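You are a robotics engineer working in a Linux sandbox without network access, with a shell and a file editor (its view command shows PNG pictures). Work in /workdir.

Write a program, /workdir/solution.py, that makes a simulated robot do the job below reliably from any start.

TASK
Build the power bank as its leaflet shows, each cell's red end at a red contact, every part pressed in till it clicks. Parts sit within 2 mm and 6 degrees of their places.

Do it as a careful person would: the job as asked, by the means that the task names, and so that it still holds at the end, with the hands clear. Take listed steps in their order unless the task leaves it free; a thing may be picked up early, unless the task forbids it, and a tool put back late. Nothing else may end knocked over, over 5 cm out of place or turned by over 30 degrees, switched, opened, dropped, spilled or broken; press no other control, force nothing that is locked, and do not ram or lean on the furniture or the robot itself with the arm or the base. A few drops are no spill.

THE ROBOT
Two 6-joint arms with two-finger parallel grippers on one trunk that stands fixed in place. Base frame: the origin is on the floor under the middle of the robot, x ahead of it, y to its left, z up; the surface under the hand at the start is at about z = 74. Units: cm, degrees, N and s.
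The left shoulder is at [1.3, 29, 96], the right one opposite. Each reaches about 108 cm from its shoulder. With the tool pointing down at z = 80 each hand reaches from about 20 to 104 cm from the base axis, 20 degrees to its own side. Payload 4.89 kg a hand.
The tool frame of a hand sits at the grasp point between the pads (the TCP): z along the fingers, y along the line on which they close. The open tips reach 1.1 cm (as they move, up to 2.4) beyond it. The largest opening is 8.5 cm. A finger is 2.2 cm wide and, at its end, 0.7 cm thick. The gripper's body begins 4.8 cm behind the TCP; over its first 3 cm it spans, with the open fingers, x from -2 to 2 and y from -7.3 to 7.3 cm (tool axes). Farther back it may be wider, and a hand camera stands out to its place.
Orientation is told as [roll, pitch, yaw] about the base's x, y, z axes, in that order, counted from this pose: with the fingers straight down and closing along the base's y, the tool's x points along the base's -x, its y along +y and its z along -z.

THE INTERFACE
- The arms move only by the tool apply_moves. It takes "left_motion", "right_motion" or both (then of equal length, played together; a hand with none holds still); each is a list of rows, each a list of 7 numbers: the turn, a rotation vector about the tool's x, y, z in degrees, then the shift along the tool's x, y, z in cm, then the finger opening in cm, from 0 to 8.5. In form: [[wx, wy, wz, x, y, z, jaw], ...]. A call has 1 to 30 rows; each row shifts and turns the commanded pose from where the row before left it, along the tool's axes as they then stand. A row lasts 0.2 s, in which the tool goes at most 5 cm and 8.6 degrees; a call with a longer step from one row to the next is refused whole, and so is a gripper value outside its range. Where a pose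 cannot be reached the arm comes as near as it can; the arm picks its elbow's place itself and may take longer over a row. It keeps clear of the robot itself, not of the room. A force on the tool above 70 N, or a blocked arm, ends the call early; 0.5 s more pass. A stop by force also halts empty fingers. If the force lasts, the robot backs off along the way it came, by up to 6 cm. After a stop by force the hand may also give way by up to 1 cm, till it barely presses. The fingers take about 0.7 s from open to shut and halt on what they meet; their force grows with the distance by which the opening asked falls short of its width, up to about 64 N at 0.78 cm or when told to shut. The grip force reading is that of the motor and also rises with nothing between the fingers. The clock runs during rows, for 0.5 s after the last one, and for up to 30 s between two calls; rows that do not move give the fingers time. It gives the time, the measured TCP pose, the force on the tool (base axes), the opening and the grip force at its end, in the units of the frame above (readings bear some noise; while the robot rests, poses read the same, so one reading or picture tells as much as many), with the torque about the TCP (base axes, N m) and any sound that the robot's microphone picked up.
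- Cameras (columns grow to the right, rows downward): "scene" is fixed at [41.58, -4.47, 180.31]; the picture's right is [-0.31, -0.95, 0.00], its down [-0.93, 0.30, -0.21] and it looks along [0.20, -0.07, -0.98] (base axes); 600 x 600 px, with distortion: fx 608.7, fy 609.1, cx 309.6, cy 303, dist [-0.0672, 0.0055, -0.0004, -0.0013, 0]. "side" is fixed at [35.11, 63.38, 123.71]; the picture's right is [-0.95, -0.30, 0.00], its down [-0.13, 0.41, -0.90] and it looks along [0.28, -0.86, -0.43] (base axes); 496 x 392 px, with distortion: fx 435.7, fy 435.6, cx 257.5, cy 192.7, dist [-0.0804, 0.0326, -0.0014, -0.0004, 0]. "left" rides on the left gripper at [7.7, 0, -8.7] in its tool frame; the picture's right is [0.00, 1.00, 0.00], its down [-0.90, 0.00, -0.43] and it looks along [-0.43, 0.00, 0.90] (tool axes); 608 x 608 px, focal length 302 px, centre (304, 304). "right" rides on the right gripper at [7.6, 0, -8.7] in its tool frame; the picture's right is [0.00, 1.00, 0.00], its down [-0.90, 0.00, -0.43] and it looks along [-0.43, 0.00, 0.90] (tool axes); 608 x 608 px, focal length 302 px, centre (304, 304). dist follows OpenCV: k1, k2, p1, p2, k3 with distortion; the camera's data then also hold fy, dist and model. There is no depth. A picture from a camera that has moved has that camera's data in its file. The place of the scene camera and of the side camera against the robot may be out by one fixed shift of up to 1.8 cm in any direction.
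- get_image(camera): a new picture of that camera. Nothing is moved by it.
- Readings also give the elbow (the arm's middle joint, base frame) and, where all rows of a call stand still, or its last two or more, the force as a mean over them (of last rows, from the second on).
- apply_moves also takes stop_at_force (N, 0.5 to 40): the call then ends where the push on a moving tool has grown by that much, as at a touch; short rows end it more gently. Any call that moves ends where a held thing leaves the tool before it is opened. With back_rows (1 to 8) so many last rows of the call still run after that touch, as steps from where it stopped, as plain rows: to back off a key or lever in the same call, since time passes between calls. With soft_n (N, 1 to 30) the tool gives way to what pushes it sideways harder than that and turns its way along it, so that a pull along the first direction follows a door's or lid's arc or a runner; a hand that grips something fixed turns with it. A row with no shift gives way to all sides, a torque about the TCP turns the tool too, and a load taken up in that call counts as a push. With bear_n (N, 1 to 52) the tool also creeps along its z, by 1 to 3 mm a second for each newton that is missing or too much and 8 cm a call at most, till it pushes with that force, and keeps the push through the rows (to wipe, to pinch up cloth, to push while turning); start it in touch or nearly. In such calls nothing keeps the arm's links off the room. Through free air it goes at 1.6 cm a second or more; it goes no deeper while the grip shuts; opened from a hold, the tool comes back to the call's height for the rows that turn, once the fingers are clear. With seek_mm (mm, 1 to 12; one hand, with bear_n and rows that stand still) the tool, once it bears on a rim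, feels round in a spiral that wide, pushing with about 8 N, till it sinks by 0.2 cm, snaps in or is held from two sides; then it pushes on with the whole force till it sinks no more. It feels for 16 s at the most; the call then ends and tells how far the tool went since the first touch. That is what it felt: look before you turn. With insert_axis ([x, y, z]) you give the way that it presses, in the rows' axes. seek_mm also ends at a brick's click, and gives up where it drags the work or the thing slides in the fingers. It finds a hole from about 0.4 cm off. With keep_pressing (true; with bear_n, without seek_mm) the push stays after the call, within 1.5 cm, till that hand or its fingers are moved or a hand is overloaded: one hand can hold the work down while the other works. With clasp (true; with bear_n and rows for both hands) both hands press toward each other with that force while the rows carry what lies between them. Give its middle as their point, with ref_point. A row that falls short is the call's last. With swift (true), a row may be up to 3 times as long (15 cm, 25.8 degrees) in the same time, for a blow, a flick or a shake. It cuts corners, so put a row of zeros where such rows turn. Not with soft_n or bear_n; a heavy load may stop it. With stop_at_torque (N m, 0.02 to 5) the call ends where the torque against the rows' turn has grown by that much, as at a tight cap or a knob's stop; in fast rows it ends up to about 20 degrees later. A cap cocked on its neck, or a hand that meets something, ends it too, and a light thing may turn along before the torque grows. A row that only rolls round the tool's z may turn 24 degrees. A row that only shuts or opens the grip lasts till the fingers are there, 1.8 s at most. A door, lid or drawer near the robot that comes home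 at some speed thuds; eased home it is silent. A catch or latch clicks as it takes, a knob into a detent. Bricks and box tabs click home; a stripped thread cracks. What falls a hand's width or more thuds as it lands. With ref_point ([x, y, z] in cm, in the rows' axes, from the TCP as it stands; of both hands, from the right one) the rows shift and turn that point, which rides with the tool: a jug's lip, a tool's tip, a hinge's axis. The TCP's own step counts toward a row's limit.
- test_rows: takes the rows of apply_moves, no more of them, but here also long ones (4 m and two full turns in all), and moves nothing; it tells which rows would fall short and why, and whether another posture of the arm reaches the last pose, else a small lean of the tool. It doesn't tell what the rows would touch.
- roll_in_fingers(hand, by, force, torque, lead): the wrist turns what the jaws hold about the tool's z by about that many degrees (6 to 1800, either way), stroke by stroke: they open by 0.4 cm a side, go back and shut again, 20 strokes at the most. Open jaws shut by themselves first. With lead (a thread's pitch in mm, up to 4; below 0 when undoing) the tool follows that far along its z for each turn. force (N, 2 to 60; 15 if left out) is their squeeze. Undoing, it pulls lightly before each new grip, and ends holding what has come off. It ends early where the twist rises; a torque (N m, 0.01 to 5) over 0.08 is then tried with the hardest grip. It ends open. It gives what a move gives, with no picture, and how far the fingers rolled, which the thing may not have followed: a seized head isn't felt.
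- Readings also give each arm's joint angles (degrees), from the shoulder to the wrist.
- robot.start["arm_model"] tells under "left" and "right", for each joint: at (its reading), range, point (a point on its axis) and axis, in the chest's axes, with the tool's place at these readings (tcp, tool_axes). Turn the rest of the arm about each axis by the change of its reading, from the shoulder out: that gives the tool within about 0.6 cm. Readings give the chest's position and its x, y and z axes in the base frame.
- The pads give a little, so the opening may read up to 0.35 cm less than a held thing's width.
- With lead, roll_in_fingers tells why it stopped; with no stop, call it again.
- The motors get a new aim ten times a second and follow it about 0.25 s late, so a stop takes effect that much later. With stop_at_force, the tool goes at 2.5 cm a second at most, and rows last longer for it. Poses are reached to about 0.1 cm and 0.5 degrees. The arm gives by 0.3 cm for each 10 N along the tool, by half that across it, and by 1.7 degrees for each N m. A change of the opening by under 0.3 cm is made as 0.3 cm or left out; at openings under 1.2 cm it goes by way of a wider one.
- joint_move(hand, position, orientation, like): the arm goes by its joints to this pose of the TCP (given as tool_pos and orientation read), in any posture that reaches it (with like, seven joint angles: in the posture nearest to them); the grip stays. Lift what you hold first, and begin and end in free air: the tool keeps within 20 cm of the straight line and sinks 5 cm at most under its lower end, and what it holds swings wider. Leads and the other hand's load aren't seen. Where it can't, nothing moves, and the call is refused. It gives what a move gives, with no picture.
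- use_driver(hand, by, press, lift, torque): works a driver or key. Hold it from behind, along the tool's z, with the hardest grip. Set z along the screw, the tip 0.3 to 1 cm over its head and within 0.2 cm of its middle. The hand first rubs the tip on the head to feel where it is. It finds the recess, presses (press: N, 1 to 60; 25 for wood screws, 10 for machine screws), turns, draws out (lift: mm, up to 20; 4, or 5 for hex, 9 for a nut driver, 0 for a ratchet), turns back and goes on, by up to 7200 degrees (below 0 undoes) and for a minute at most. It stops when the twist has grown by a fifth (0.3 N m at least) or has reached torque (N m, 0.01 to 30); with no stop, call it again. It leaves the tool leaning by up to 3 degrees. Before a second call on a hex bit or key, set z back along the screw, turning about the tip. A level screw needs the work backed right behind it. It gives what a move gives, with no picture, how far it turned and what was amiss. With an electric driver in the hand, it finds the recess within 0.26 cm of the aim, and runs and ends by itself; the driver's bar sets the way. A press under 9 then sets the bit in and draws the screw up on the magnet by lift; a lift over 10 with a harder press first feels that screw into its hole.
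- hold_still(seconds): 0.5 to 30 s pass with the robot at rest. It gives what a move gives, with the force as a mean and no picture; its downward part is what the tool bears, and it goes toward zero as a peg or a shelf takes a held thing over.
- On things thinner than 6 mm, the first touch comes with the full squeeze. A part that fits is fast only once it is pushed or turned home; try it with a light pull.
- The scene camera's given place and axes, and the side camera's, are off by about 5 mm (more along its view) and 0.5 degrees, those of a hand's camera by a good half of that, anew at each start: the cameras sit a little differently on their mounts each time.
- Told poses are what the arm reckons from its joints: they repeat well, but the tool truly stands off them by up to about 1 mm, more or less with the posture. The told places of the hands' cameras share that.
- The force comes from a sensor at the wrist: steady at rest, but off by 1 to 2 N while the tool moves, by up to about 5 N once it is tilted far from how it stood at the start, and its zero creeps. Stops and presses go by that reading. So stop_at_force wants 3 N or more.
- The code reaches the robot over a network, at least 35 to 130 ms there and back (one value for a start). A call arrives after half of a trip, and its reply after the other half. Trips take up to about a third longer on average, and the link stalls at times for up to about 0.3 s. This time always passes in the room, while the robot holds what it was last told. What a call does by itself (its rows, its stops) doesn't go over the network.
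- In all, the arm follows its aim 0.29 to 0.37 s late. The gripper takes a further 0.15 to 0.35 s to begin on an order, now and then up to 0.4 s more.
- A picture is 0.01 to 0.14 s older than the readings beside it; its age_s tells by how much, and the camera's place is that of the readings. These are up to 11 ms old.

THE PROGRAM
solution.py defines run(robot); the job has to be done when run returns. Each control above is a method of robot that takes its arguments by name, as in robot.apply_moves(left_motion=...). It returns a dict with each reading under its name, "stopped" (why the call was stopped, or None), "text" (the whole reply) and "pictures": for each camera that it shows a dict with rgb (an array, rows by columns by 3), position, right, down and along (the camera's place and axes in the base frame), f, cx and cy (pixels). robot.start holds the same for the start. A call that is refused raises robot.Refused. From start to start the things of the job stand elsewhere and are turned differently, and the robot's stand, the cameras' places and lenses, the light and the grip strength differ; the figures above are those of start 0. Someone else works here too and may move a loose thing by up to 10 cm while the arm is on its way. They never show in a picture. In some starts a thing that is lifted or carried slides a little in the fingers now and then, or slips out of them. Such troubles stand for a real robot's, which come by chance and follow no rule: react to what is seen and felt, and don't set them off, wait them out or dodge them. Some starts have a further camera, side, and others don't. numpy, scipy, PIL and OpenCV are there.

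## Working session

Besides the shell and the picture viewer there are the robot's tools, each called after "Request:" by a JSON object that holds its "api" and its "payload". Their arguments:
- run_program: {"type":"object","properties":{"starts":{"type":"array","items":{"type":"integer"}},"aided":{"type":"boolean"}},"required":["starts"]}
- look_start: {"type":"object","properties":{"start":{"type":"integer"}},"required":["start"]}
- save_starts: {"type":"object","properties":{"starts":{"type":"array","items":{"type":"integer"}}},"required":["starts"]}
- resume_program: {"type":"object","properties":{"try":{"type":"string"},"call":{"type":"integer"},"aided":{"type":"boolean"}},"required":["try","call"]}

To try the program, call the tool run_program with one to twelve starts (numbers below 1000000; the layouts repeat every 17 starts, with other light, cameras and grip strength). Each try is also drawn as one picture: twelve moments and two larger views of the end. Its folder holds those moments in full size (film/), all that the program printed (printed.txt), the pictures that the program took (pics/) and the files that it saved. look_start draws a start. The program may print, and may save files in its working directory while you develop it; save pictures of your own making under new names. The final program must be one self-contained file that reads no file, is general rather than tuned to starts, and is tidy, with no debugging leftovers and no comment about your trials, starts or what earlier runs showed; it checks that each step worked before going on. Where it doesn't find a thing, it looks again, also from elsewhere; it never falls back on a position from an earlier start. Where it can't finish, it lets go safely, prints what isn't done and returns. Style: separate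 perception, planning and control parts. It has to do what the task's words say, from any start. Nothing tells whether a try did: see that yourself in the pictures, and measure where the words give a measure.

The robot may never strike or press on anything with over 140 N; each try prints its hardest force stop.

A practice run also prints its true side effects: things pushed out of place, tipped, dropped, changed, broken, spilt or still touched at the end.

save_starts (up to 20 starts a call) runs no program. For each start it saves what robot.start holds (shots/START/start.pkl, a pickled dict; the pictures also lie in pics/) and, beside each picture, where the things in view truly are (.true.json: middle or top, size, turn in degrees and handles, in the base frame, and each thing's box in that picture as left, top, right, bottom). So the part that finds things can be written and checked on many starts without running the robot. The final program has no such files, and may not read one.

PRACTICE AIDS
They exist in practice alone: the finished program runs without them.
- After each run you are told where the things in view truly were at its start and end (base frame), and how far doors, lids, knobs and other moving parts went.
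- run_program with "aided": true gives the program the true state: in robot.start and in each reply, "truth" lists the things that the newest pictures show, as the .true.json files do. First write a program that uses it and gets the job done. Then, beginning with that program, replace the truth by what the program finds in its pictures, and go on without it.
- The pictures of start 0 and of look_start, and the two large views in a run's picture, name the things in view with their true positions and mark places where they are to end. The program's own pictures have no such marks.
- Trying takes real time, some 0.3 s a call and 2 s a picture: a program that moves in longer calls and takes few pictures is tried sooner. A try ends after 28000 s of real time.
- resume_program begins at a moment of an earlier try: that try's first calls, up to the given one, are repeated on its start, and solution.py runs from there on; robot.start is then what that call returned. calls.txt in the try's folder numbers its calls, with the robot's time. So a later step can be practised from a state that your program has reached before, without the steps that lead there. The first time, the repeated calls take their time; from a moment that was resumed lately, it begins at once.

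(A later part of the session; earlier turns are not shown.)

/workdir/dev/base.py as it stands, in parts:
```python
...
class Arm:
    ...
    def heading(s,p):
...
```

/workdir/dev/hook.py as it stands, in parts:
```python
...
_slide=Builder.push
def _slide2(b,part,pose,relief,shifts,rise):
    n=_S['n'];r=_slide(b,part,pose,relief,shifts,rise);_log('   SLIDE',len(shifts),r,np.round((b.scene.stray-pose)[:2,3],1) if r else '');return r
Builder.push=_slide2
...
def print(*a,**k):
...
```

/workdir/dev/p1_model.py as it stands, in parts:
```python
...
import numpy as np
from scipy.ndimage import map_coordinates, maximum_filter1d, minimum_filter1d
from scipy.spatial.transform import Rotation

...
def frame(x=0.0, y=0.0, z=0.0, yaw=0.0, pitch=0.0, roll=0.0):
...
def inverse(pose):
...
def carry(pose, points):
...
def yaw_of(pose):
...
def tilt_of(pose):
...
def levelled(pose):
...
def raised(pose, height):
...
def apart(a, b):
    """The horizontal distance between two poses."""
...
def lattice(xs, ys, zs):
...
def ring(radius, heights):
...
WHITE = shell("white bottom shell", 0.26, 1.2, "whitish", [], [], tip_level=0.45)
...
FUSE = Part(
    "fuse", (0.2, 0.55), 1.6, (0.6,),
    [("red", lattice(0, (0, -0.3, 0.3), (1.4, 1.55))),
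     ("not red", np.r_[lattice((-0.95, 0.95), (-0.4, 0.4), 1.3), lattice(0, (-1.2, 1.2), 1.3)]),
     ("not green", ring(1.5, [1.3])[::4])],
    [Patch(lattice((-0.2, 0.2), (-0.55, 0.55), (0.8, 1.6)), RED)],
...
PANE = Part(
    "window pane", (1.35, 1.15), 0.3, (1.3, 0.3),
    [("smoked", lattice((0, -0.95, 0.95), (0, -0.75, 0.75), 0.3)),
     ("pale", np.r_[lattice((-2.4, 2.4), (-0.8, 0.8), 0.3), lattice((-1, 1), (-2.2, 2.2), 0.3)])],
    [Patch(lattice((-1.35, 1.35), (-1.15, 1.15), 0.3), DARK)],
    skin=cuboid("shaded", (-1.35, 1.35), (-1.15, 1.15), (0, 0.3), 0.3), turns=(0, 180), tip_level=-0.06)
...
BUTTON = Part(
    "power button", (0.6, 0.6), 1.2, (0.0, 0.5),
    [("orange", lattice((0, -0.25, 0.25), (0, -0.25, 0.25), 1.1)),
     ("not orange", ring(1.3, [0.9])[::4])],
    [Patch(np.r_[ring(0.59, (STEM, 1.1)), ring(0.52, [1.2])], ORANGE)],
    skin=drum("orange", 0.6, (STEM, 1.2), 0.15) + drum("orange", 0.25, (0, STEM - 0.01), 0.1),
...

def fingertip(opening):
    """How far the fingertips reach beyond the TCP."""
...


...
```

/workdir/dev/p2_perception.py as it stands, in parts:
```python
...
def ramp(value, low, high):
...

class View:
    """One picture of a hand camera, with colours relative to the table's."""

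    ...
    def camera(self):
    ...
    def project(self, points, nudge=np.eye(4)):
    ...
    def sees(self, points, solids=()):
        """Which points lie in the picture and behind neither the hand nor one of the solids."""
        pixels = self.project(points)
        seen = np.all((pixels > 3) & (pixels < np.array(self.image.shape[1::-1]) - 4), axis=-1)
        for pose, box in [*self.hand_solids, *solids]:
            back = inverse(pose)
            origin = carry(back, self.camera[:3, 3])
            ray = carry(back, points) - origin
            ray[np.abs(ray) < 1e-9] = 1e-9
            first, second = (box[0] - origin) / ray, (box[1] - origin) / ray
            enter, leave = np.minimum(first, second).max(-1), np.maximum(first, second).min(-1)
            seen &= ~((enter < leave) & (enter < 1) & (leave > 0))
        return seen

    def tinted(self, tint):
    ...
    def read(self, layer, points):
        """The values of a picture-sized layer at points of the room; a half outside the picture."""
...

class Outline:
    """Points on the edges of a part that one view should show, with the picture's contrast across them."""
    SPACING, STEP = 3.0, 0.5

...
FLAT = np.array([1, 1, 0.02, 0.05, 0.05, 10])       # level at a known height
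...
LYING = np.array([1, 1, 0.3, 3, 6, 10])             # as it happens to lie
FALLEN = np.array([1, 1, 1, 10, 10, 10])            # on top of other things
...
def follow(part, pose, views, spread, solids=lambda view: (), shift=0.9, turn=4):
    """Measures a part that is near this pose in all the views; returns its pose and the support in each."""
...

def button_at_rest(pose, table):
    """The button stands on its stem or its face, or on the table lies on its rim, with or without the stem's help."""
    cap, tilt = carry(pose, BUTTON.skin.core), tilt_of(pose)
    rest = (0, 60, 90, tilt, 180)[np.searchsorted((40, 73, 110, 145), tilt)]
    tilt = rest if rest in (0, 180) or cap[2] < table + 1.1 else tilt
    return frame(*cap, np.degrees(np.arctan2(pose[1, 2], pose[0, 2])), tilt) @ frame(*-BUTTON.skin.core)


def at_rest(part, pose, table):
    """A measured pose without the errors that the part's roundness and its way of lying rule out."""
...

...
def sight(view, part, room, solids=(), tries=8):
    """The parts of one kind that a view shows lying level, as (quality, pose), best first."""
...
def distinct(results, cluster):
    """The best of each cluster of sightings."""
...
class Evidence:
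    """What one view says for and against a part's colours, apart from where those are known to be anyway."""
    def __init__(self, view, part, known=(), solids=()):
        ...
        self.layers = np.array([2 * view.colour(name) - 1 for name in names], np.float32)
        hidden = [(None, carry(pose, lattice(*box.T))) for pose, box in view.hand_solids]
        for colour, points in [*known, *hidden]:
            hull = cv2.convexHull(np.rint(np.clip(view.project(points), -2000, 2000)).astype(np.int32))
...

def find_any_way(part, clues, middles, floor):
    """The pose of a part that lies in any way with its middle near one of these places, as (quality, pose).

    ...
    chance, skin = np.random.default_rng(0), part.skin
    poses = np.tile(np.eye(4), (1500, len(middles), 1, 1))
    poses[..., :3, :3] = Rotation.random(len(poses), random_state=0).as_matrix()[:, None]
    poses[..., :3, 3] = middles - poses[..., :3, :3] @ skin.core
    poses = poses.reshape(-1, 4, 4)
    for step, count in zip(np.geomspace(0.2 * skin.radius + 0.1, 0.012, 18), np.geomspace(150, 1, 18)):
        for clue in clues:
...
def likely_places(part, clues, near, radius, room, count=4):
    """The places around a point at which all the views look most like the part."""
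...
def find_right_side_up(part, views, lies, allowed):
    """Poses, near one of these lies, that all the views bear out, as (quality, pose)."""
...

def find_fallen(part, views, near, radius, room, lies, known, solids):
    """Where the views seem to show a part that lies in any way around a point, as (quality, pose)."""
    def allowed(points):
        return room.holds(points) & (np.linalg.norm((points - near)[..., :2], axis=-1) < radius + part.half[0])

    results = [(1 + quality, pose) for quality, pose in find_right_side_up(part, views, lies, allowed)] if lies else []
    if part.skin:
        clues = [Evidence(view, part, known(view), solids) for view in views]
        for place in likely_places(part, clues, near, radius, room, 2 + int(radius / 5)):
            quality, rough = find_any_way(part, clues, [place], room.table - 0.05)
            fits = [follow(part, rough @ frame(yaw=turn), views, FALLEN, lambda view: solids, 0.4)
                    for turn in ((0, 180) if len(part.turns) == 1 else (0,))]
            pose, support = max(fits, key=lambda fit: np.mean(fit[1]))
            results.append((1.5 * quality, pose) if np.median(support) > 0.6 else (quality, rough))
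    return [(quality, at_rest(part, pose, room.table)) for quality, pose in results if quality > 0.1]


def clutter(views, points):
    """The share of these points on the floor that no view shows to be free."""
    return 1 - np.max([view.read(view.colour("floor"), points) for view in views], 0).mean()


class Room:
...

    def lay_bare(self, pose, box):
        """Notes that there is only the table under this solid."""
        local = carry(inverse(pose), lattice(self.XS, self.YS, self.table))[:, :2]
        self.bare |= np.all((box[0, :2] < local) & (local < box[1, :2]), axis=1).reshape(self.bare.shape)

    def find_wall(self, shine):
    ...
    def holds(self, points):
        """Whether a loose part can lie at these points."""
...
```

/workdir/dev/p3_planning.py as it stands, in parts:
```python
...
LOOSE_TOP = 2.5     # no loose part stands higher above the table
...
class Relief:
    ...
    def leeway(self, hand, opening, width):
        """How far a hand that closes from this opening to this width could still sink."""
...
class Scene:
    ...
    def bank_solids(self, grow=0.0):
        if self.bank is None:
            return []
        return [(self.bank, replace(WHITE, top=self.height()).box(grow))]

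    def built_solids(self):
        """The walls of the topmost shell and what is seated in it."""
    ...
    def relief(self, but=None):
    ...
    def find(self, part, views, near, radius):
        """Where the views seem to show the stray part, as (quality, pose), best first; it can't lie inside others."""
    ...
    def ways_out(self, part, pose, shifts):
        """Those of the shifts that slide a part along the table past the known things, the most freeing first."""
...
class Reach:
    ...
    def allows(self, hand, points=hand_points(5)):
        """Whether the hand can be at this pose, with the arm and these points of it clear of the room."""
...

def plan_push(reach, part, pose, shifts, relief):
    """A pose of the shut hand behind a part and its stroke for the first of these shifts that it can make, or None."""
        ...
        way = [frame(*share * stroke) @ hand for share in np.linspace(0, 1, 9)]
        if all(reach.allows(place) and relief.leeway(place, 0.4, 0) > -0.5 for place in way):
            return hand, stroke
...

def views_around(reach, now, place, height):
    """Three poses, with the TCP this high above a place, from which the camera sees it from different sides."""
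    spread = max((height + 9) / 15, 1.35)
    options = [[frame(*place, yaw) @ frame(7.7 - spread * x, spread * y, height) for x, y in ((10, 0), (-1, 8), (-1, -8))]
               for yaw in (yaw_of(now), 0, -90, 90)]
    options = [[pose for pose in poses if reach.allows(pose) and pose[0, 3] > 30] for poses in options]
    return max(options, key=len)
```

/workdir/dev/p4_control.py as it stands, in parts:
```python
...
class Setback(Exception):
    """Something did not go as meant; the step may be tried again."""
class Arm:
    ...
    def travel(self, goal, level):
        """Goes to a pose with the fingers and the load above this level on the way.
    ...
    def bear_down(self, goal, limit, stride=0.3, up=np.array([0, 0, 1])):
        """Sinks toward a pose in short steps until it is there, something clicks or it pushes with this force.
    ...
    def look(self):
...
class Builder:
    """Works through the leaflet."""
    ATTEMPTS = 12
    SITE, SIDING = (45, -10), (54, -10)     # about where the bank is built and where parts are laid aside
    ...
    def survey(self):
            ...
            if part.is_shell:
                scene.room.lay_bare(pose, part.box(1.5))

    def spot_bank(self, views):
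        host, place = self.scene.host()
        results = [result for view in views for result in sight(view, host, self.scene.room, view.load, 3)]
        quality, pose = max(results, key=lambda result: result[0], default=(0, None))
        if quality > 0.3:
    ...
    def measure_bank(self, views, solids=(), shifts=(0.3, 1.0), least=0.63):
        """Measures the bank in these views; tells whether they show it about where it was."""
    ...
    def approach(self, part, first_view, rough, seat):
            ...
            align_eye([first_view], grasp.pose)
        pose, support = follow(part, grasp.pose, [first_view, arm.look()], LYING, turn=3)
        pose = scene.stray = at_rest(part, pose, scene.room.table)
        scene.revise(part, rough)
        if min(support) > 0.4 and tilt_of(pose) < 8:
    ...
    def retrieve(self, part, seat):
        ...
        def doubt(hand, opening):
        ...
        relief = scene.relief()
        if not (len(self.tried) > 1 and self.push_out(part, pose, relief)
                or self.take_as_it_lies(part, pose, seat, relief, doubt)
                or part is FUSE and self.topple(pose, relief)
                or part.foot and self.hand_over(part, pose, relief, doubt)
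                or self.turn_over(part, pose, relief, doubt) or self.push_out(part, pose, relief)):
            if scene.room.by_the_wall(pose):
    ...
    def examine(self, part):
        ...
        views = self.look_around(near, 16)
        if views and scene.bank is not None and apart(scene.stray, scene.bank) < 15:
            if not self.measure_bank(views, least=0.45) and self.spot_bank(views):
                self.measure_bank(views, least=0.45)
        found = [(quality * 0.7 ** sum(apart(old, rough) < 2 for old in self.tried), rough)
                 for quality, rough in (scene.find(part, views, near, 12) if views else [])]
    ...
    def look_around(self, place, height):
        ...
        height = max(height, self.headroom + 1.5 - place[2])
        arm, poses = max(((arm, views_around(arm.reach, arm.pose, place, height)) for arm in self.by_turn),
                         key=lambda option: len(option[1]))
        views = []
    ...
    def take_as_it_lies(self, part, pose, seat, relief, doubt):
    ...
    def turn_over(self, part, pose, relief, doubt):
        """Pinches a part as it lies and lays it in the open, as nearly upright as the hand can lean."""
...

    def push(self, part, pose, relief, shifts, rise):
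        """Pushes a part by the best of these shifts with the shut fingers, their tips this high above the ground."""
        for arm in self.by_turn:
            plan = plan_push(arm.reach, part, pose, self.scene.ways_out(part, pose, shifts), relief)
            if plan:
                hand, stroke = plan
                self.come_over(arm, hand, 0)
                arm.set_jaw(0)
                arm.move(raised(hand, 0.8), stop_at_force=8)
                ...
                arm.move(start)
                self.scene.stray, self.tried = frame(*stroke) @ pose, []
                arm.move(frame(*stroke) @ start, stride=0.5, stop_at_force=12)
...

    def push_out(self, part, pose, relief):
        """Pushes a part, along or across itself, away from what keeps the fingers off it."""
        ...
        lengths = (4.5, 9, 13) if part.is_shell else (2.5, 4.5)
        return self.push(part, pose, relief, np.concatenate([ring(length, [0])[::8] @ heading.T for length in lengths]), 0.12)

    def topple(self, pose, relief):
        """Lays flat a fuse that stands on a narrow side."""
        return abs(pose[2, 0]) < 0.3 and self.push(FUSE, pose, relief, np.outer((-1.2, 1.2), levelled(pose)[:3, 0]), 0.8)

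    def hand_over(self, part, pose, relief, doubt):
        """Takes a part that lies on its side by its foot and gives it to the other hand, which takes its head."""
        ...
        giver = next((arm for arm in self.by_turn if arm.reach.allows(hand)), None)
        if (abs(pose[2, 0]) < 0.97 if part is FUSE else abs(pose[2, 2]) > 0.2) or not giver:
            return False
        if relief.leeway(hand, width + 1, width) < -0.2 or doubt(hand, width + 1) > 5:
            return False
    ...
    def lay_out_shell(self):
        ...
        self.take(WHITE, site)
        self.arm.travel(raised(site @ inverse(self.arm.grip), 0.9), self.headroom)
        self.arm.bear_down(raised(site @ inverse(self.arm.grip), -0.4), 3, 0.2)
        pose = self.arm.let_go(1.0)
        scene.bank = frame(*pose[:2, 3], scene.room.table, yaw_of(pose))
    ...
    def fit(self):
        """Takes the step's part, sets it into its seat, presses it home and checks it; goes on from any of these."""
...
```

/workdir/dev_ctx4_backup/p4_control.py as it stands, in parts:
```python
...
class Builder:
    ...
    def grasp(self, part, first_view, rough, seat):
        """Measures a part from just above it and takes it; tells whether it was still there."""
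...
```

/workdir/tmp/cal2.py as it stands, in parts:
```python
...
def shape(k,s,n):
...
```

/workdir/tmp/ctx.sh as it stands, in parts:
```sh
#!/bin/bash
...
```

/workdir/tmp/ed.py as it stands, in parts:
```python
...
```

View /workdir/tmp/a.png

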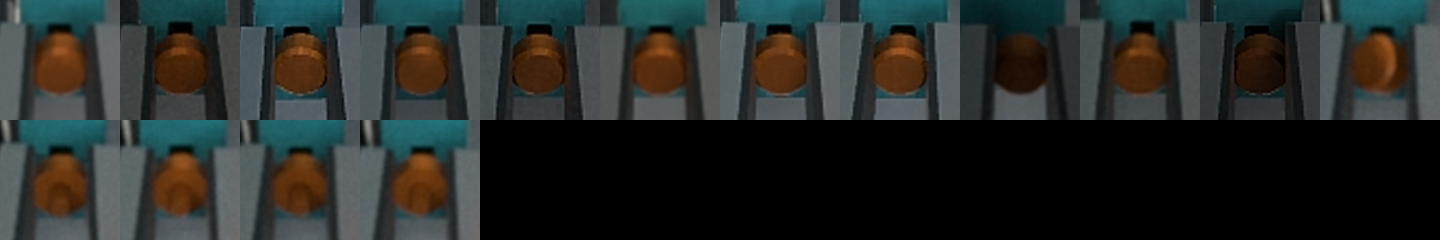

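```bash
cd /workdir && bash tmp/ctx.sh 033_start38 1213 1250 175 | cut -c1-175; grep -B3 -h "stopped in row.*force" runs/033_start3[7]/log.txt runs/033_start4[12]/log.txt | grep -v PRINT | cut -c1-200
```

```text
[1213] FIND power button [1209,1211,1213] 3s 1.00 [57. -3.9 74.7] t0 err [ 0.06 -0.06 0.08] -9.9 tilt 0
[1214] l 7 [56.99,-3.8,80.19] [-0.1,-0.1,19.3] tip 3.87 F [0.2,-0.3,0.5] w 2.45 0.1 
[1214] SEIZE power button (56.96,-3.86,77.17) y19.1 p-0.0 r0.0 w1.20 grazes False doubt 0.4
[1215] l 3 [57.0,-3.82,77.13] [0.0,-0.1,19.3] tip 0.81 F [0.2,-0.2,1.1] w 2.45 0.0 
[1216] l 3 [57.0,-3.82,77.14] [-0.1,-0.1,19.3] tip 0.80 F [0.1,-0.1,1.2] w 1.21 24.6 
[1217] l 3 [57.0,-3.84,78.68] [-0.1,-0.1,19.3] tip 2.34 F [0.3,-0.3,0.0] w 1.21 24.4 
[1218] l 12 [54.61,-12.08,82.08] [-0.1,0.1,90.2] tip 5.74 F [0.1,0.0,0.9] w 1.21 25.1 
[1219] fit power button [1219] (54.58,-12.12,79.02) y90.2 p0.1 r-0.1 [0.58] err [-0.02 -0.02 0.02] -10.8 tilt 0 inhand (-0.04,0.03,-3.06) y-0.0 p-0.0 r-0.0
[1219] fit top cover [1219] (56.10,-19.69,77.31) y90.3 p0.0 r-0.0 [0.66] err [ 0. 0.01 -0.04] -179.7 tilt 0 
[1219] fit top cover [1219] (56.10,-19.69,77.31) y90.3 p0.0 r-0.0 [0.66] err [ 0. 0.01 -0.04] -179.7 tilt 0 
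[1220] l 2 [54.61,-12.08,82.09] [-0.1,0.1,90.1] tip 5.75 F [0.2,0.1,0.7] w 1.21 24.3 
[1221] l 2 [54.62,-12.14,81.81] [-0.1,0.1,90.1] tip 5.47 F [0.5,-0.2,1.0] w 1.21 24.7 
[1222] l 1 [54.62,-12.14,81.7] [-0.2,0.2,90.1] tip 5.36 F [0.0,-0.3,3.4] w 1.21 24.4 
[1223] l 1 [54.64,-12.16,81.68] [-0.2,0.2,90.1] tip 5.34 F [0.0,-0.1,7.1] w 1.21 24.1 
[1224] l 3 [54.62,-12.13,82.89] [-0.1,0.1,90.1] tip 6.55 F [0.4,0.2,0.8] w 1.21 24.6 
[1224] PRINT Setback: the power button does not enter its seat
[1225] r 2 [74.05,-37.97,110.05] [0.1,0.0,0.0] tip 33.70 F [-0.2,-0.1,-0.7] w 1.67 0.0 
[1226] r 3 [74.06,-37.96,112.58] [0.1,0.0,0.0] tip 36.23 F [-0.8,0.0,-0.5] w 1.67 0.0 
[1227] r 2 [74.05,-37.98,109.99] [0.1,0.0,0.0] tip 33.64 F [-0.7,0.0,-0.5] w 1.67 0.1 
[1228] l 2 [54.62,-12.13,82.9] [-0.1,0.1,90.1] tip 6.56 F [0.4,0.1,0.7] w 1.21 24.6 
[1229] l 3 [54.6,-12.14,85.42] [-0.1,0.1,90.1] tip 9.08 F [0.3,0.0,0.2] w 1.21 24.5 
[1230] l 3 [54.61,-12.13,82.12] [-0.1,0.1,90.1] tip 5.78 F [0.6,-0.6,1.1] w 1.21 25.2 
[1231] fit power button [1231] (54.61,-12.20,79.06) y90.1 p0.1 r-0.1 [0.59] err [0.01 0. 0.06] -10.9 tilt 0 inhand (-0.06,0.01,-3.06) y-0.0 p-0.0 r0.0
[1231] fit top cover [1231] (56.13,-19.72,77.32) y90.3 p0.0 r-0.0 [0.65] err [ 0.03 -0.02 -0.03] -179.7 tilt 0 
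[1231] fit top cover [1231] (56.13,-19.72,77.32) y90.3 p0.0 r-0.0 [0.65] err [ 0.03 -0.02 -0.03] -179.7 tilt 0 
[1232] l 2 [54.61,-12.13,82.13] [-0.1,0.1,90.1] tip 5.79 F [0.7,-0.4,0.9] w 1.21 25.0 
[1233] l 2 [54.62,-12.17,81.83] [-0.1,0.1,90.1] tip 5.49 F [0.3,-0.3,0.4] w 1.21 24.9 
[1234] l 1 [54.65,-12.17,81.69] [-0.1,0.2,90.1] tip 5.35 F [-0.1,0.0,2.9] w 1.21 24.6 
[1235] l 1 [54.67,-12.19,81.67] [-0.2,0.2,90.1] tip 5.33 F [-0.4,0.5,7.0] w 1.21 24.5 
[1236] l 3 [54.68,-12.19,81.69] [-0.1,0.1,90.1] tip 5.34 F [0.1,0.1,0.7] w 1.67 0.1 
[1237] l 4 [54.65,-12.17,83.89] [-0.1,0.2,90.1] tip 7.54 F [0.9,-0.6,-0.3] w 1.67 0.1 
[1238] fit power button [1238] (54.61,-12.00,78.23) y90.2 p0.1 r0.0 [0.89] err [ 0.01 0.2 -0.37] -10.8 tilt 0 
[1238] fit top cover [1238] (56.12,-19.80,77.32) y90.2 p0.0 r-0.0 [0.6] err [ 0.02 -0.1 -0.03] -179.8 tilt 0 
[1239] l 2 [54.63,-12.17,84.09] [0.2,0.1,90.5] tip 7.76 F [0.0,-0.3,0.3] w 0.0 46.3 
[1240] l 3 [54.63,-12.17,84.08] [0.2,0.1,90.5] tip 7.75 F [0.1,-0.5,0.2] w 0.0 47.1 
[1241] l 2 [54.58,-12.16,82.12] [0.1,0.1,90.5] tip 5.79 F [0.5,-0.3,5.3] w 0.0 47.6 
[1242] l 1 [54.62,-12.2,82.08] [0.0,0.2,90.5] tip 5.75 F [0.0,-0.2,10.8] w 0.0 47.7 
[1243] l 1 [54.68,-12.27,82.04] [0.0,0.3,90.5] tip 5.71 F [-0.3,0.3,14.9] w 0.0 48.1 
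[1244] l 1 [54.62,-12.26,81.98] [-0.2,0.5,90.5] tip 5.65 F [-0.3,0.0,20.7] w 0.0 48.1 
[1245] l 1 [54.69,-12.26,81.94] [-0.3,0.6,90.5] tip 5.61 F [-1.0,-0.6,26.1] w 0.0 47.7 
[1246] l 1 [54.6,-12.24,81.92] [-0.4,0.7,90.5] tip 5.59 F [-1.1,-0.4,29.8] w 0.0 48.3 
[1247] l 1 [54.63,-12.25,81.88] [-0.5,0.7,90.5] tip 5.55 F [-1.7,0.2,35.7] w 0.0 48.1 
[1248] l 1 [54.6,-12.27,81.85] [-0.6,0.7,90.5] tip 5.52 F [-2.1,0.5,40.0] w 0.0 48.3 
[1249] l 1 [54.68,-12.28,81.82] [-0.7,0.9,90.5] tip 5.49 F [-2.3,-0.1,46.4] w 0.0 48.2 
[1250] l 1 [54.61,-12.3,81.8] [-0.9,0.7,90.5] tip 5.47 F [-2.4,0.2,50.3] w 0.0 48.0 
[218]    SEIZE white bottom shell (56.80,-13.67,77.38) y55.0 p-0.0 r0.0 w5.11 grazes False doubt 1.2
[219] r 3 [56.8, -13.63, 77.44] [0.0, 0.0, 55.3] tip 1.74 F [0.0, 0.5, -0.3] w 6.52 0.0  
[220] r 3 [56.8, -13.64, 77.43] [0.0, 0.0, 55.3] tip 1.34 F [-0.1, 0.5, -0.4] w 4.71 0.1  
[221] r 3 [56.8, -13.61, 77.69] [0.0, -0.2, 55.3] tip 1.51 F [0.3, -0.2, 3.2] w 4.08 1.0  stopped in row 3 (right hand): the force on the tool passed its limit at 70 N (the readings are from after the
--
[797]    FIND display [795, 797] 2s 0.50 [77.4 -6.9 75.6] t112 err [0.04 0.21 0.15] 8.7 tilt 90
[798] r 16 [78.86, -7.4, 80.5] [14.8, 0.2, 83.8] tip 4.21 F [-0.2, 0.7, 0.3] w 3.0 0.1  
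[798]    SEIZE display (78.10,-7.32,77.60) y84.0 p-0.0 r15.0 w2.21 grazes False doubt 1.2
[799] r 3 [78.22, -7.3, 78.07] [14.3, 0.1, 83.7] tip 1.78 F [-1.1, 0.2, 1.7] w 3.0 0.0  stopped in row 3 (right hand): the force on the tool changed by as much as was asked; the commanded pose now lie
--
[1162] r 1 [41.92, -21.92, 76.68] [-0.1, -10.0, 5.0] tip 0.37 F [-1.2, 1.1, 0.8] w 2.64 0.1  
[1163] r 1 [41.88, -21.9, 76.55] [-0.1, -10.0, 5.0] tip 0.24 F [-0.7, 0.8, 0.7] w 2.64 0.2  
[1164] r 1 [41.88, -21.91, 76.51] [0.0, -10.0, 5.0] tip 0.20 F [-1.4, 0.4, 5.4] w 2.64 0.1  
[1165] r 3 [41.83, -21.9, 76.58] [0.0, -9.8, 5.0] tip 0.24 F [-0.7, 0.8, 3.2] w 1.2 20.3  stopped in row 1 (right hand): the force on the tool passed its limit at 70 N (the readings are from after the
--
[1471] r 1 [48.26, -17.39, 81.96] [0.7, 0.1, -86.0] tip 5.63 F [-0.2, -0.6, 34.3] w 0.0 43.2  
[1472] r 1 [48.24, -17.36, 81.94] [0.8, 0.0, -86.1] tip 5.61 F [-1.1, -2.3, 41.8] w 0.0 43.1  
[1473] r 1 [48.21, -17.39, 81.91] [0.8, 0.1, -86.0] tip 5.58 F [2.9, -0.5, 29.1] w 0.0 43.0  
[1474] r 1 [48.37, -17.4, 82.06] [0.9, 0.1, -86.0] tip 5.73 F [-1.6, -1.3, 7.9] w 0.0 42.4  stopped in row 1 (right hand): the force on the tool passed its limit at 84 N (the readings are from after t
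```

```bash
cd /workdir && grep -E "(fit|sight) top cover|=====" runs/033_start38/log.txt | awk -F'[][]' '$2>925' | cut -c1-170 | uniq | awk 'NR%1==0' | cut -c1-150 | sed 's/top cover//; s/ err.*//' | tail -42
```

```text
[932]    fit  [932] (56.12,-19.65,77.23) y-89.7 p0.0 r0.0 [0.83]
[932] ===== 15 window pane t=1400.3
[952]    fit  [948, 950, 952] (56.13,-19.62,77.28) y-89.7 p-0.0 r0.1 [0.83 0.68 0.7 ]
[978]    fit  [974, 976, 978] (56.13,-19.63,77.22) y-89.8 p-0.0 r-0.1 [0.61 0.82 0.79]
[1008]    fit  [1004, 1006, 1008] (56.12,-19.61,77.26) y-89.7 p0.0 r0.0 [0.77 0.69 0.74]
[1032]    fit  [1028, 1030, 1032] (56.10,-19.61,77.26) y-89.5 p-0.1 r0.1 [0.75 0.68 0.63]
[1060]    fit  [1056, 1058, 1060] (56.13,-19.63,77.30) y-89.8 p-0.0 r0.0 [0.84 0.76 0.77]
[1076]    fit  [1076] (56.13,-19.62,77.26) y-89.7 p0.0 r-0.0 [0.84]
[1090]    fit  [1090] (56.12,-19.67,77.24) y-89.7 p0.0 r-0.0 [0.85]
[1099]    fit  [1099] (56.14,-19.63,77.25) y-89.6 p-0.0 r-0.0 [0.84]
[1099] ===== 16 power button t=1667.5
[1120]    fit  [1116, 1118, 1120] (56.12,-19.63,77.22) y-89.6 p-0.0 r0.1 [0.77 0.   0.85]
[1120]    sight  1116 0.34 (56.15,-19.61,77.28) y-89.
[1120]    sight  1118 
[1120]    sight  1120 
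[1120]    fit  [1116, 1118, 1120] (56.12,-19.63,77.22) y-89.6 p-0.0 r0.1 [0.77 0.   0.85]
[1149]    fit  [1145, 1147, 1149] (56.17,-19.60,77.24) y-89.6 p0.0 r-0.1 [0.71 0.   0.84]
[1149]    sight  1145 0.54 (56.12,-19.61,77.28) y90. | 0.11 (52.63,-19.59,77.28) y-91.
[1149]    sight  1147 
[1149]    sight  1149 
[1149]    fit  [1145, 1147, 1149] (56.15,-19.62,77.22) y90.3 p-0.0 r0.0 [0.54 0.   0.48]
[1219]    fit  [1219] (56.10,-19.69,77.31) y90.3 p0.0 r-0.0 [0.66]
[1231]    fit  [1231] (56.13,-19.72,77.32) y90.3 p0.0 r-0.0 [0.65]
[1238]    fit  [1238] (56.12,-19.80,77.32) y90.2 p0.0 r-0.0 [0.6]
[1254]    fit  [1254] (56.21,-19.78,77.33) y89.9 p0.0 r-0.0 [0.61]
[1280]    fit  [1276, 1278, 1280] (56.34,-19.82,77.31) y89.2 p-0.0 r-0.0 [0.56 0.33 0.35]
[1280]    sight  1276 0.77 (56.32,-19.79,77.28) y-90.5
[1280]    sight  1278 
[1280]    sight  1280 
[1280]    fit  [1276, 1278, 1280] (56.34,-19.80,77.32) y-90.7 p0.0 r0.0 [0.76 0.68 0.62]
[1312]    fit  [1308, 1310, 1312] (56.34,-19.80,77.33) y-90.6 p-0.0 r-0.0 [0.7  0.59 0.76]
[1339]    fit  [1335, 1337, 1339] (56.34,-19.79,77.36) y-90.5 p-0.1 r-0.1 [0.72 0.41 0.77]
[1339]    sight  1335 0.56 (56.45,-19.85,77.28) y-90.3
[1339]    sight  1337 
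[1339]    sight  1339 0.78 (56.34,-19.81,77.28) y-90.6
[1339]    fit  [1335, 1337, 1339] (56.34,-19.79,77.35) y-90.5 p-0.1 r-0.1 [0.72 0.41 0.77]
[1363]    fit  [1363] (56.36,-19.70,77.26) y-90.5 p0.0 r-0.0 [0.86]
[1370]    fit  [1370] (56.36,-19.71,77.25) y-90.5 p-0.0 r0.0 [0.85]
[1380]    fit  [1380] (56.38,-19.70,77.23) y-90.4 p-0.0 r0.0 [0.76]
```

```bash
cd /workdir/tmp && cat > e2.py <<'E'
from ed import edit
edit('1',('maximum_filter1d, minimum_filter1d\n','maximum_filter1d, minimum_filter1d, uniform_filter1d\n'))
edit('2',
('''class View:
''','''def hidden(origin, points, solids):
    """Which points lie behind one of the solids, seen from this origin."""
    behind = np.zeros(np.shape(points)[:-1], bool)
    for pose, box in solids:
        back = inverse(pose)
        start = carry(back, origin)
        ray = carry(back, points) - start
        ray[np.abs(ray) < 1e-9] = 1e-9
        first, second = (box[0] - start) / ray, (box[1] - start) / ray
        enter, leave = np.minimum(first, second).max(-1), np.maximum(first, second).min(-1)
        behind |= (enter < leave) & (enter < 1) & (leave > 0)
    return behind


class View:
'''),
('''        seen = np.all((pixels > 3) & (pixels < np.array(self.image.shape[1::-1]) - 4), axis=-1)
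        for pose, box in [*self.hand_solids, *solids]:
            back = inverse(pose)
            origin = carry(back, self.camera[:3, 3])
            ray = carry(back, points) - origin
            ray[np.abs(ray) < 1e-9] = 1e-9
            first, second = (box[0] - origin) / ray, (box[1] - origin) / ray
            enter, leave = np.minimum(first, second).max(-1), np.maximum(first, second).min(-1)
            seen &= ~((enter < leave) & (enter < 1) & (leave > 0))
        return seen
''','''        inside = np.all((pixels > 3) & (pixels < np.array(self.image.shape[1::-1]) - 4), axis=-1)
        return inside & ~hidden(self.camera[:3, 3], points, [*self.hand_solids, *solids])
'''),
('''class Outline:
''','''def spot_by_edges(views, part, lie, radius, solids):
    """Rough poses, level and near this one, at which the views show the four edges of a part's top, as (score, pose).

    It doesn't matter which side of an edge is the lighter one.
    """
    grain = 0.1
    middle = round((radius + 2) / grain)
    ticks = grain * np.arange(-middle, middle + 1)
    plane, size = carry(lie, lattice(ticks, ticks, part.top)), (len(ticks), len(ticks))
    plans = [np.where(view.sees(plane, solids), map_coordinates(view.colour("shine"), view.project(plane).T[::-1], order=1),
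                      np.nan).reshape(size) for view in views]
    plans, found = cv2.GaussianBlur(np.dstack(plans), (5, 5), 0.9), []
    for yaw in range(0, 180, 5):
        turned = cv2.warpAffine(plans, cv2.getRotationMatrix2D((middle, middle), -yaw, 1), size, borderValue=[np.nan] * 3)
        slopes, sides = np.abs(np.gradient(turned, axis=(0, 1))), []
        for axis in (0, 1):
            edges = ramp(slopes[axis] - 1.5 * slopes[1 - axis], 0.004, 0.025)
            edges = np.nansum(edges, -1) / np.maximum(np.isfinite(edges).sum(-1), 2)
            edges = uniform_filter1d(edges, round(1.7 * part.half[1 - axis] / grain), 1 - axis)
            sides += [np.roll(edges, round(side * part.half[axis] / grain), axis) for side in (-1, 1)]
        score = np.abs(np.prod(sides, 0)) ** 0.25
        x, y = np.unravel_index(np.argmax(score), size)
        found.append((score[x, y], lie @ frame(yaw=yaw) @ frame(ticks[x], ticks[y])))
    return found


class Outline:
'''),
('''def button_at_rest(pose, table):
    """The button stands on its stem or its face, or on the table lies on its rim, with or without the stem's help."""
    cap, tilt = carry(pose, BUTTON.skin.core), tilt_of(pose)
    rest = (0, 60, 90, tilt, 180)[np.searchsorted((40, 73, 110, 145), tilt)]
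    tilt = rest if rest in (0, 180) or cap[2] < table + 1.1 else tilt
''','''def button_at_rest(pose, views, table):
    """The button stands on its stem or its face, or on the table lies on its rim, with or without the stem's help.

    Its outline hardly tells which end is up, but only its face is evenly lit.
    """
    cap, tilt = carry(pose, BUTTON.skin.core), tilt_of(pose)
    top = cap + np.concatenate([ring(radius, [0.3]) for radius in (0.1, 0.2, 0.3, 0.38)])
    shading = [view.read(view.colour("shine"), top).std() for view in views]
    if tilt < 45:
        tilt = 0 if min(shading) < 0.03 else 60 if np.median(shading) < 0.13 else 180
    elif tilt > 145 or cap[2] < table + 1.1:
        tilt = (60, 90, tilt, 180)[np.searchsorted((73, 110, 145), tilt)]
'''),
('def at_rest(part, pose, table):','def at_rest(part, pose, views, table):'),
('button_at_rest(pose, table)\n','button_at_rest(pose, views, table)\n'),
('''        hidden = [(None, carry(pose, lattice(*box.T))) for pose, box in view.hand_solids]
        for colour, points in [*known, *hidden]:''','''        hand = [(None, carry(pose, lattice(*box.T))) for pose, box in view.hand_solids]
        for colour, points in [*known, *hand]:'''),
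('''def find_fallen(part, views, near, radius, room, lies, known, solids):
    """Where the views seem to show a part that lies in any way around a point, as (quality, pose)."""
    def allowed(points):
        return room.holds(points) & (np.linalg.norm((points - near)[..., :2], axis=-1) < radius + part.half[0])

    results = [(1 + quality, pose) for quality, pose in find_right_side_up(part, views, lies, allowed)] if lies else []
    if part.skin:
        clues = [Evidence(view, part, known(view), solids) for view in views]
        for place in likely_places(part, clues, near, radius, room, 2 + int(radius / 5)):
            quality, rough = find_any_way(part, clues, [place], room.table - 0.05)
            fits = [follow(part, rough @ frame(yaw=turn), views, FALLEN, lambda view: solids, 0.4)
                    for turn in ((0, 180) if len(part.turns) == 1 else (0,))]
            pose, support = max(fits, key=lambda fit: np.mean(fit[1]))
            results.append((1.5 * quality, pose) if np.median(support) > 0.6 else (quality, rough))
    return [(quality, at_rest(part, pose, room.table)) for quality, pose in results if quality > 0.1]


def clutter(views, points):
    """The share of these points on the floor that no view shows to be free."""
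    return 1 - np.max([view.read(view.colour("floor"), points) for view in views], 0).mean()
''','''def find_flat_pane(views, lies, radius, solids):
    """The pane mirrors the room, so it is told by its edges; unlike the empty window it hides the display's green."""
    spotted = [result for lie in lies for result in spot_by_edges(views, PANE, lie, radius, solids)]
    return [(score, follow(PANE, rough, views, FLAT, lambda view: solids, 0.15, 3)[0])
            for score, rough in distinct(spotted, 1.5)
            if score > 0.65 and all(view.read(view.colour("green"), carry(rough, PANE.surface)).max() < 0.5 for view in views)]


def fit_any_way(part, clues, place, floor):
    """Measures a part that lies in any way at about this place, in the views that see it; returns (quality, pose)."""
    solids = clues[0].solids
    seeing = [clue for clue in clues if clue.view.sees(place[None] + (0, 0, 0.3), solids)[0]] or clues
    quality, rough = find_any_way(part, seeing, place, floor)
    quality *= np.sqrt(len(seeing) / len(clues))
    fits = [follow(part, rough @ frame(yaw=turn), [clue.view for clue in seeing], FALLEN, lambda view: solids, 0.4)
            for turn in ((0, 180) if len(part.turns) == 1 else (0,))]
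    pose, support = max(fits, key=lambda fit: np.mean(fit[1]))
    return (1.5 * quality, pose) if np.median(support) > 0.6 else (quality * (0.3 if part is PANE else 1), rough)


def find_fallen(part, views, near, radius, room, lies, known, solids):
    """Where the views seem to show a part that lies in any way around a point, as (quality, pose)."""
    def allowed(points):
        return room.holds(points) & (np.linalg.norm((points - near)[..., :2], axis=-1) < radius + part.half[0])

    if part is PANE:
        results = find_flat_pane(views, [frame(*near[:2]) @ lie for lie in lies], radius, solids)
    else:
        results = find_right_side_up(part, views, lies, allowed) if lies else []
    results = [(1 + quality, pose) for quality, pose in results if room.holds(pose[:3, 3])]
    if part.skin:
        clues = [Evidence(view, part, known(view), solids) for view in views]
        results += [fit_any_way(part, clues, place, room.table - 0.05)
                    for place in likely_places(part, clues, near, radius, room, 2 + int(radius / 5))]
    return [(quality, at_rest(part, pose, views, room.table)) for quality, pose in results if quality > 0.1]


def clutter(views, points):
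    """The share of these points on the floor that no view shows to be free and on one surface with the rest."""
    def free(view):
        shine = view.read(view.colour("shine"), points)
        return view.read(view.colour("floor"), points) * ramp(abs(shine - np.median(shine)), 0.35, 0.25)

    return 1 - np.max([free(view) for view in views], 0).mean()
'''),
('''def find_any_way(part, clues, middles, floor):
    """The pose of a part that lies in any way with its middle near one of these places, as (quality, pose).''',
'''def find_any_way(part, clues, middle, floor):
    """The pose of a part that lies in any way with its middle near this place, as (quality, pose).'''),
('''    poses = np.tile(np.eye(4), (1500, len(middles), 1, 1))
    poses[..., :3, :3] = Rotation.random(len(poses), random_state=0).as_matrix()[:, None]
    poses[..., :3, 3] = middles - poses[..., :3, :3] @ skin.core
    poses = poses.reshape(-1, 4, 4)
''','''    poses = np.tile(np.eye(4), (1500, 1, 1))
    poses[:, :3, :3] = Rotation.random(len(poses), random_state=0).as_matrix()
    poses[:, :3, 3] = middle - poses[:, :3, :3] @ skin.core
'''))
edit('3',
('''            return []
        if part.skin:
            return [frame(z=table + level) for level in np.arange(0.15, top + 0.5, 0.8)]''','''            return []
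        if part.skin:
            levels = (0, *part.rests, top) if part is PANE else np.arange(0.15, top + 0.5, 0.8)
            return [frame(z=table + level) for level in levels]'''),
('def plan_push(reach, part, pose, shifts, relief):','def plan_push(reach, part, pose, shifts, relief, doubt):'),
('''        if all(reach.allows(place) and relief.leeway(place, 0.4, 0) > -0.5 for place in way):''',
 '''        if doubt(hand, 0) < 1 and all(reach.allows(place) and relief.leeway(place, 0.4, 0) > -0.5 for place in way):'''),
('''def views_around(reach, now, place, height):
    """Three poses, with the TCP this high above a place, from which the camera sees it from different sides."""''',
'''def views_around(reach, now, place, height, solids):
    """Up to three poses, the TCP this high above a place, from which the camera sees it past the solids if it can."""
    def merit(poses):
        return sum(1 - 0.6 * hidden(carry(pose, CAMERA), [place], solids)[0] for pose in poses)
'''),
('''frame(7.7 - spread * x, spread * y, height) for x, y in ((10, 0), (-1, 8), (-1, -8))]
               for yaw in (yaw_of(now), 0, -90, 90)]
    options = [[pose for pose in poses if reach.allows(pose) and pose[0, 3] > 30] for poses in options]
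    return max(options, key=len)''','''frame(-CAMERA[0] - spread * x, spread * y, height)
                for x, y in ((10, 0), (0, 8), (0, -8))] for yaw in (yaw_of(now), 0, -90, 90, 180)]
    return max(([pose for pose in poses if reach.allows(pose) and pose[0, 3] > 30] for poses in options), key=merit)'''))
edit('1',('''def fingertip(opening):''','''CAMERA = (-7.7, 0, 8.7)     # about where the camera is on a hand


def fingertip(opening):'''))
edit('2',('''    def lay_bare(self, pose, box):
        """Notes that there is only the table under this solid."""
        local = carry(inverse(pose), lattice(self.XS, self.YS, self.table))[:, :2]
        self.bare |= np.all((box[0, :2] < local) & (local < box[1, :2]), axis=1).reshape(self.bare.shape)
''','''    def mark(self, pose, box, bare):
        """Notes whether there is only the table under this solid."""
        local = carry(inverse(pose), lattice(self.XS, self.YS, self.table))[:, :2]
        self.bare[np.all((box[0, :2] < local) & (local < box[1, :2]), axis=1).reshape(self.bare.shape)] = bare
'''))
edit('4',
('ATTEMPTS = 12','ATTEMPTS = 20'),
('scene.room.lay_bare(pose, part.box(1.5))','scene.room.mark(pose, part.box(1.5), bare=True)'),
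('''        host, place = self.scene.host()
        results = [result for view in views for result in sight(view, host, self.scene.room, view.load, 3)]
''','''        """Looks for the bank anywhere in these views; it is unlikely to have been turned right round."""
        host, place = self.scene.host()
        results = [(quality * (1 if pose[:3, 0] @ self.scene.bank[:3, 0] > 0 else 0.45), pose)
                   for view in views for quality, pose in sight(view, host, self.scene.room, view.load, 3)]
'''),
('''        pose, support = follow(part, grasp.pose, [first_view, arm.look()], LYING, turn=3)
        pose = scene.stray = at_rest(part, pose, scene.room.table)
''','''        views = [first_view, arm.look()]
        pose, support = follow(part, grasp.pose, views, LYING, turn=3)
        pose = scene.stray = at_rest(part, pose, views, scene.room.table)
'''),
('''        if not (len(self.tried) > 1 and self.push_out(part, pose, relief)
                or self.take_as_it_lies(part, pose, seat, relief, doubt)
                or part is FUSE and self.topple(pose, relief)
                or part.foot and self.hand_over(part, pose, relief, doubt)
                or self.turn_over(part, pose, relief, doubt) or self.push_out(part, pose, relief)):''',
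'''        if not (len(self.tried) % 3 == 2 and self.push_out(part, pose, relief, doubt)
                or self.take_as_it_lies(part, pose, seat, relief, doubt)
                or part is FUSE and self.topple(pose, relief, doubt)
                or part.foot and self.hand_over(part, pose, relief, doubt)
                or self.turn_over(part, pose, relief, doubt) or self.push_out(part, pose, relief, doubt)):'''),
('''        if views and scene.bank is not None and apart(scene.stray, scene.bank) < 15:
            if not self.measure_bank(views, least=0.45) and self.spot_bank(views):
                self.measure_bank(views, least=0.45)
''','''        if scene.bank is not None and apart(scene.stray, scene.bank) < 15:
            showing = [view for view in views if view.sees(carry(scene.bank, WHITE.surface)).mean() > 0.5]
            if showing and not self.measure_bank(showing, least=0.45) and self.spot_bank(showing):
                self.measure_bank(showing, least=0.45)
'''),
('''        arm, poses = max(((arm, views_around(arm.reach, arm.pose, place, height)) for arm in self.by_turn),
''','''        solids = self.scene.built_solids()
        arm, poses = max(((arm, views_around(arm.reach, arm.pose, place, height, solids)) for arm in self.by_turn),
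'''),
('def push(self, part, pose, relief, shifts, rise):','def push(self, part, pose, relief, doubt, shifts, rise):'),
('self.scene.ways_out(part, pose, shifts), relief)','self.scene.ways_out(part, pose, shifts), relief, doubt)'),
('''                hand, stroke = plan
''','''                hand, stroke = plan
                self.tried.append(hand)
'''),
('self.scene.stray, self.tried = frame(*stroke) @ pose, []','self.scene.stray = frame(*stroke) @ pose'),
('def push_out(self, part, pose, relief):','def push_out(self, part, pose, relief, doubt):'),
('''        return self.push(part, pose, relief, np.concatenate([ring(length, [0])[::8] @ heading.T for length in lengths]), 0.12)''',
'''        shifts = np.concatenate([ring(length, [0])[::8] @ heading.T for length in lengths])
        return self.push(part, pose, relief, doubt, shifts, 0.12)'''),
('def topple(self, pose, relief):','def topple(self, pose, relief, doubt):'),
('''        return abs(pose[2, 0]) < 0.3 and self.push(FUSE, pose, relief, np.outer((-1.2, 1.2), levelled(pose)[:3, 0]), 0.8)''',
'''        shifts = np.outer((-1.2, 1.2), levelled(pose)[:3, 0])
        return abs(pose[2, 0]) < 0.3 and self.push(FUSE, pose, relief, doubt, shifts, 0.8)'''),
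('abs(pose[2, 0]) < 0.97 if part is FUSE','abs(pose[2, 0]) < 0.92 if part is FUSE'),
('or doubt(hand, width + 1) > 5:','or doubt(hand, width + 1) > 1:'),
('''        self.arm.travel(raised(site @ inverse(self.arm.grip), 0.9), self.headroom)
        self.arm.bear_down(raised(site @ inverse(self.arm.grip), -0.4), 3, 0.2)
''','''        goal = site @ inverse(self.arm.grip)
        self.arm.travel(raised(goal, LOOSE_TOP), self.headroom)
        if self.arm.bear_down(raised(goal, -0.4), 3) > 1.0:
            scene.room.mark(site, WHITE.box(), bare=False)
            raise Setback("something lies on the building site")
'''))
edit('hook',('def _slide2(b,part,pose,relief,shifts,rise):','def _slide2(b,part,pose,relief,doubt,shifts,rise):'),('_slide(b,part,pose,relief,shifts,rise)','_slide(b,part,pose,relief,doubt,shifts,rise)'))
E
python3 e2.py; cat > tall.py <<'E'
"""tall.py PART [maxper] : offline finds"""
from fd import *
seen=Counter();k=0
for o in pickle.load(open('idx.pkl','rb')):
    if sys.argv[1] not in o[0] or o[6]>o[3]+0.5 or o[1]<(sys.argv[3] if len(sys.argv)>3 else '0'): continue
    key=(o[1],o[5]//20,o[3],round(o[4][2]));seen[key]+=1
    if seen[key]>int(sys.argv[2]): continue
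    d=FD(o[1],o[2]);t=d['truth'];P=d['part'];r=d['scene'].find(P,d['views'],np.array(d['near']),d['radius'])
    s=lambda r:f"{r[0][0]:.1f} t{tilt_of(r[0][1]):.0f} e{np.linalg.norm(P.middle(r[0][1])-t['centre']):.1f}" if r else '-'
    print(o[1][1:3]+'_'+o[1][9:],o[2],f'r{o[3]} z{o[4][2]:.0f} T{o[5]}:',s(d['res']),'>',s(r),f'({r[1][0]:.1f})' if len(r)>1 else '',end=' || ' if k%2==0 else '\n',flush=True);k+=1
E
(python3 tall.py pane 2 > o1.txt 2>&1 &) ; python3 tall.py fuse 1 031 > o2.txt 2>&1; python3 tf.py 033_start42:690,708; sleep 45; cat o1.txt; echo; cat o2.txt
```

```text
start42 690 fuse r12 true t180 [48.1, -9.7, 74.8] 23s 0.13 t117 e[-1.  -4.9  2.7]
start42 708 fuse r12 true t180 [48.1, -9.7, 74.8] 24s 0.25 t78 e[-2.  -4.6  3.3]
22_14 1837 r12 z75 T0: 1.6 t0 e0.8 > 0.3 t26 e10.2 (0.3) || 22_14 1841 r2 z75 T0: 1.8 t0 e0.1 > 1.9 t0 e0.1 
30_29 600 r12 z74 T0: 1.7 t0 e0.2 > 1.9 t0 e0.2 (0.1) || 30_29 606 r2 z74 T0: 1.7 t0 e0.1 > 1.9 t0 e0.2 
30_29 620 r12 z74 T0: 1.8 t0 e0.2 > 1.9 t0 e0.2 (0.1) || 30_29 626 r2 z74 T0: 1.7 t0 e0.2 > 1.9 t0 e0.2 
30_30 735 r12 z74 T0: 0.9 t0 e0.1 > 2.0 t0 e0.1  || 30_30 741 r2 z74 T0: 1.6 t0 e0.1 > 1.9 t0 e0.1 
30_30 752 r12 z74 T0: 0.8 t0 e0.1 > 1.9 t0 e0.1 (0.1) || 30_30 758 r2 z74 T0: 1.6 t0 e0.1 > 1.9 t0 e0.1 
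31_33 1047 r12 z74 T0: 0.7 t0 e0.1 > 1.9 t0 e0.1 (0.1) || 31_33 1053 r2 z74 T0: 0.8 t0 e0.1 > 1.8 t0 e0.1 
33_38 952 r12 z74 T0: 0.7 t30 e0.6 > 1.8 t0 e0.1 (0.2) || 33_38 958 r2 z74 T0: 0.7 t30 e3.5 > 1.8 t0 e0.1 (0.2)
33_38 978 r12 z74 T0: 0.7 t55 e6.4 > 1.8 t0 e0.2 (0.2) || 33_38 1014 r2 z74 T0: 1.1 t0 e0.2 > 2.0 t0 e0.1 (0.2)
33_40 1211 r12 z74 T0: 1.7 t0 e0.1 > 2.0 t0 e0.1 (0.2) || 33_40 1217 r2 z74 T0: 1.7 t0 e0.1 > 2.0 t0 e0.1 
33_40 1238 r12 z79 T0: 0.7 t42 e4.6 > 2.0 t0 e0.1 (0.2) || 33_40 1265 r12 z79 T0: 1.0 t42 e4.7 > 2.0 t0 e0.1 (0.3)
33_40 1308 r2 z79 T0: 0.8 t23 e4.7 > 0.2 t23 e4.7  || 33_41 1016 r12 z74 T0: 1.8 t5 e0.1 > 2.0 t0 e0.1 
33_41 1022 r2 z74 T0: 1.7 t0 e0.1 > 1.9 t0 e0.1  || 33_41 1040 r12 z74 T0: 1.3 t0 e0.1 > 1.9 t0 e0.1 (0.2)
33_41 1046 r2 z74 T0: 1.8 t4 e0.1 > 1.9 t0 e0.1  || 33_42 946 r12 z74 T0: 1.7 t0 e0.1 > 1.9 t0 e0.1 (0.2)
33_42 952 r2 z74 T0: 1.6 t0 e0.1 > 2.0 t0 e0.1  || 33_42 970 r12 z74 T0: 1.6 t4 e0.1 > 1.9 t0 e0.1 
33_42 976 r2 z74 T0: 1.7 t4 e0.1 > 1.9 t0 e0.1  || 
31_33 618 r12 z74 T90: 0.8 t79 e0.1 > 1.3 t79 e0.1 (0.2) || 31_33 624 r2 z74 T90: 0.9 t78 e0.0 > 1.3 t78 e0.0 
31_35 527 r12 z78 T90: 0.7 t90 e0.1 > 1.1 t90 e0.1  || 31_35 533 r2 z78 T90: 0.7 t91 e0.1 > 1.1 t91 e0.1 
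31_35 596 r12 z77 T90: 0.8 t92 e0.2 > 1.2 t104 e0.2  || 31_35 602 r2 z77 T90: 0.8 t79 e0.1 > 1.2 t79 e0.1 
33_38 444 r12 z75 T90: 1.0 t72 e0.1 > 1.0 t72 e0.1  || 33_38 450 r2 z75 T90: 0.7 t83 e0.1 > 0.7 t83 e0.1 
33_40 459 r12 z78 T90: 1.2 t82 e0.0 > 1.2 t82 e0.0 (0.1) || 33_40 465 r2 z78 T90: 1.0 t86 e0.1 > 1.0 t86 e0.1 
33_40 490 r12 z74 T90: 1.1 t80 e0.1 > 1.1 t80 e0.1  || 33_40 496 r2 z74 T90: 1.2 t70 e0.0 > 1.2 t70 e0.0 
33_40 558 r12 z78 T40: 1.0 t52 e0.2 > 1.0 t52 e0.2  || 33_40 564 r2 z78 T40: 0.7 t41 e0.2 > 0.7 t41 e0.2 
33_41 564 r12 z78 T90: 1.2 t92 e0.1 > 1.2 t92 e0.1  || 33_41 570 r2 z78 T90: 1.1 t87 e0.0 > 1.1 t87 e0.0 
33_41 594 r12 z74 T90: 1.3 t83 e0.1 > 1.3 t83 e0.1  || 33_41 600 r2 z74 T90: 1.3 t85 e0.2 > 1.3 t85 e0.2 
33_42 459 r12 z75 T0: - > -  || 33_42 507 r12 z74 T90: 1.2 t100 e0.2 > 1.2 t100 e0.2 
33_42 511 r2 z74 T90: 1.3 t109 e0.2 > 1.3 t109 e0.2  || 33_42 622 r12 z78 T40: 0.6 t152 e0.7 > 0.6 t152 e0.7 (0.1)
33_42 628 r2 z78 T40: 0.6 t145 e0.7 > 0.6 t145 e0.7  || 33_42 690 r12 z75 T180: 0.1 t117 e5.7 > 0.1 t117 e5.7 
33_42 714 r2 z77 T0: 0.2 t79 e2.1 > 0.2 t79 e2.1  || 33_42 742 r12 z77 T0: 0.1 t64 e1.5 > 0.1 t64 e1.5 
```

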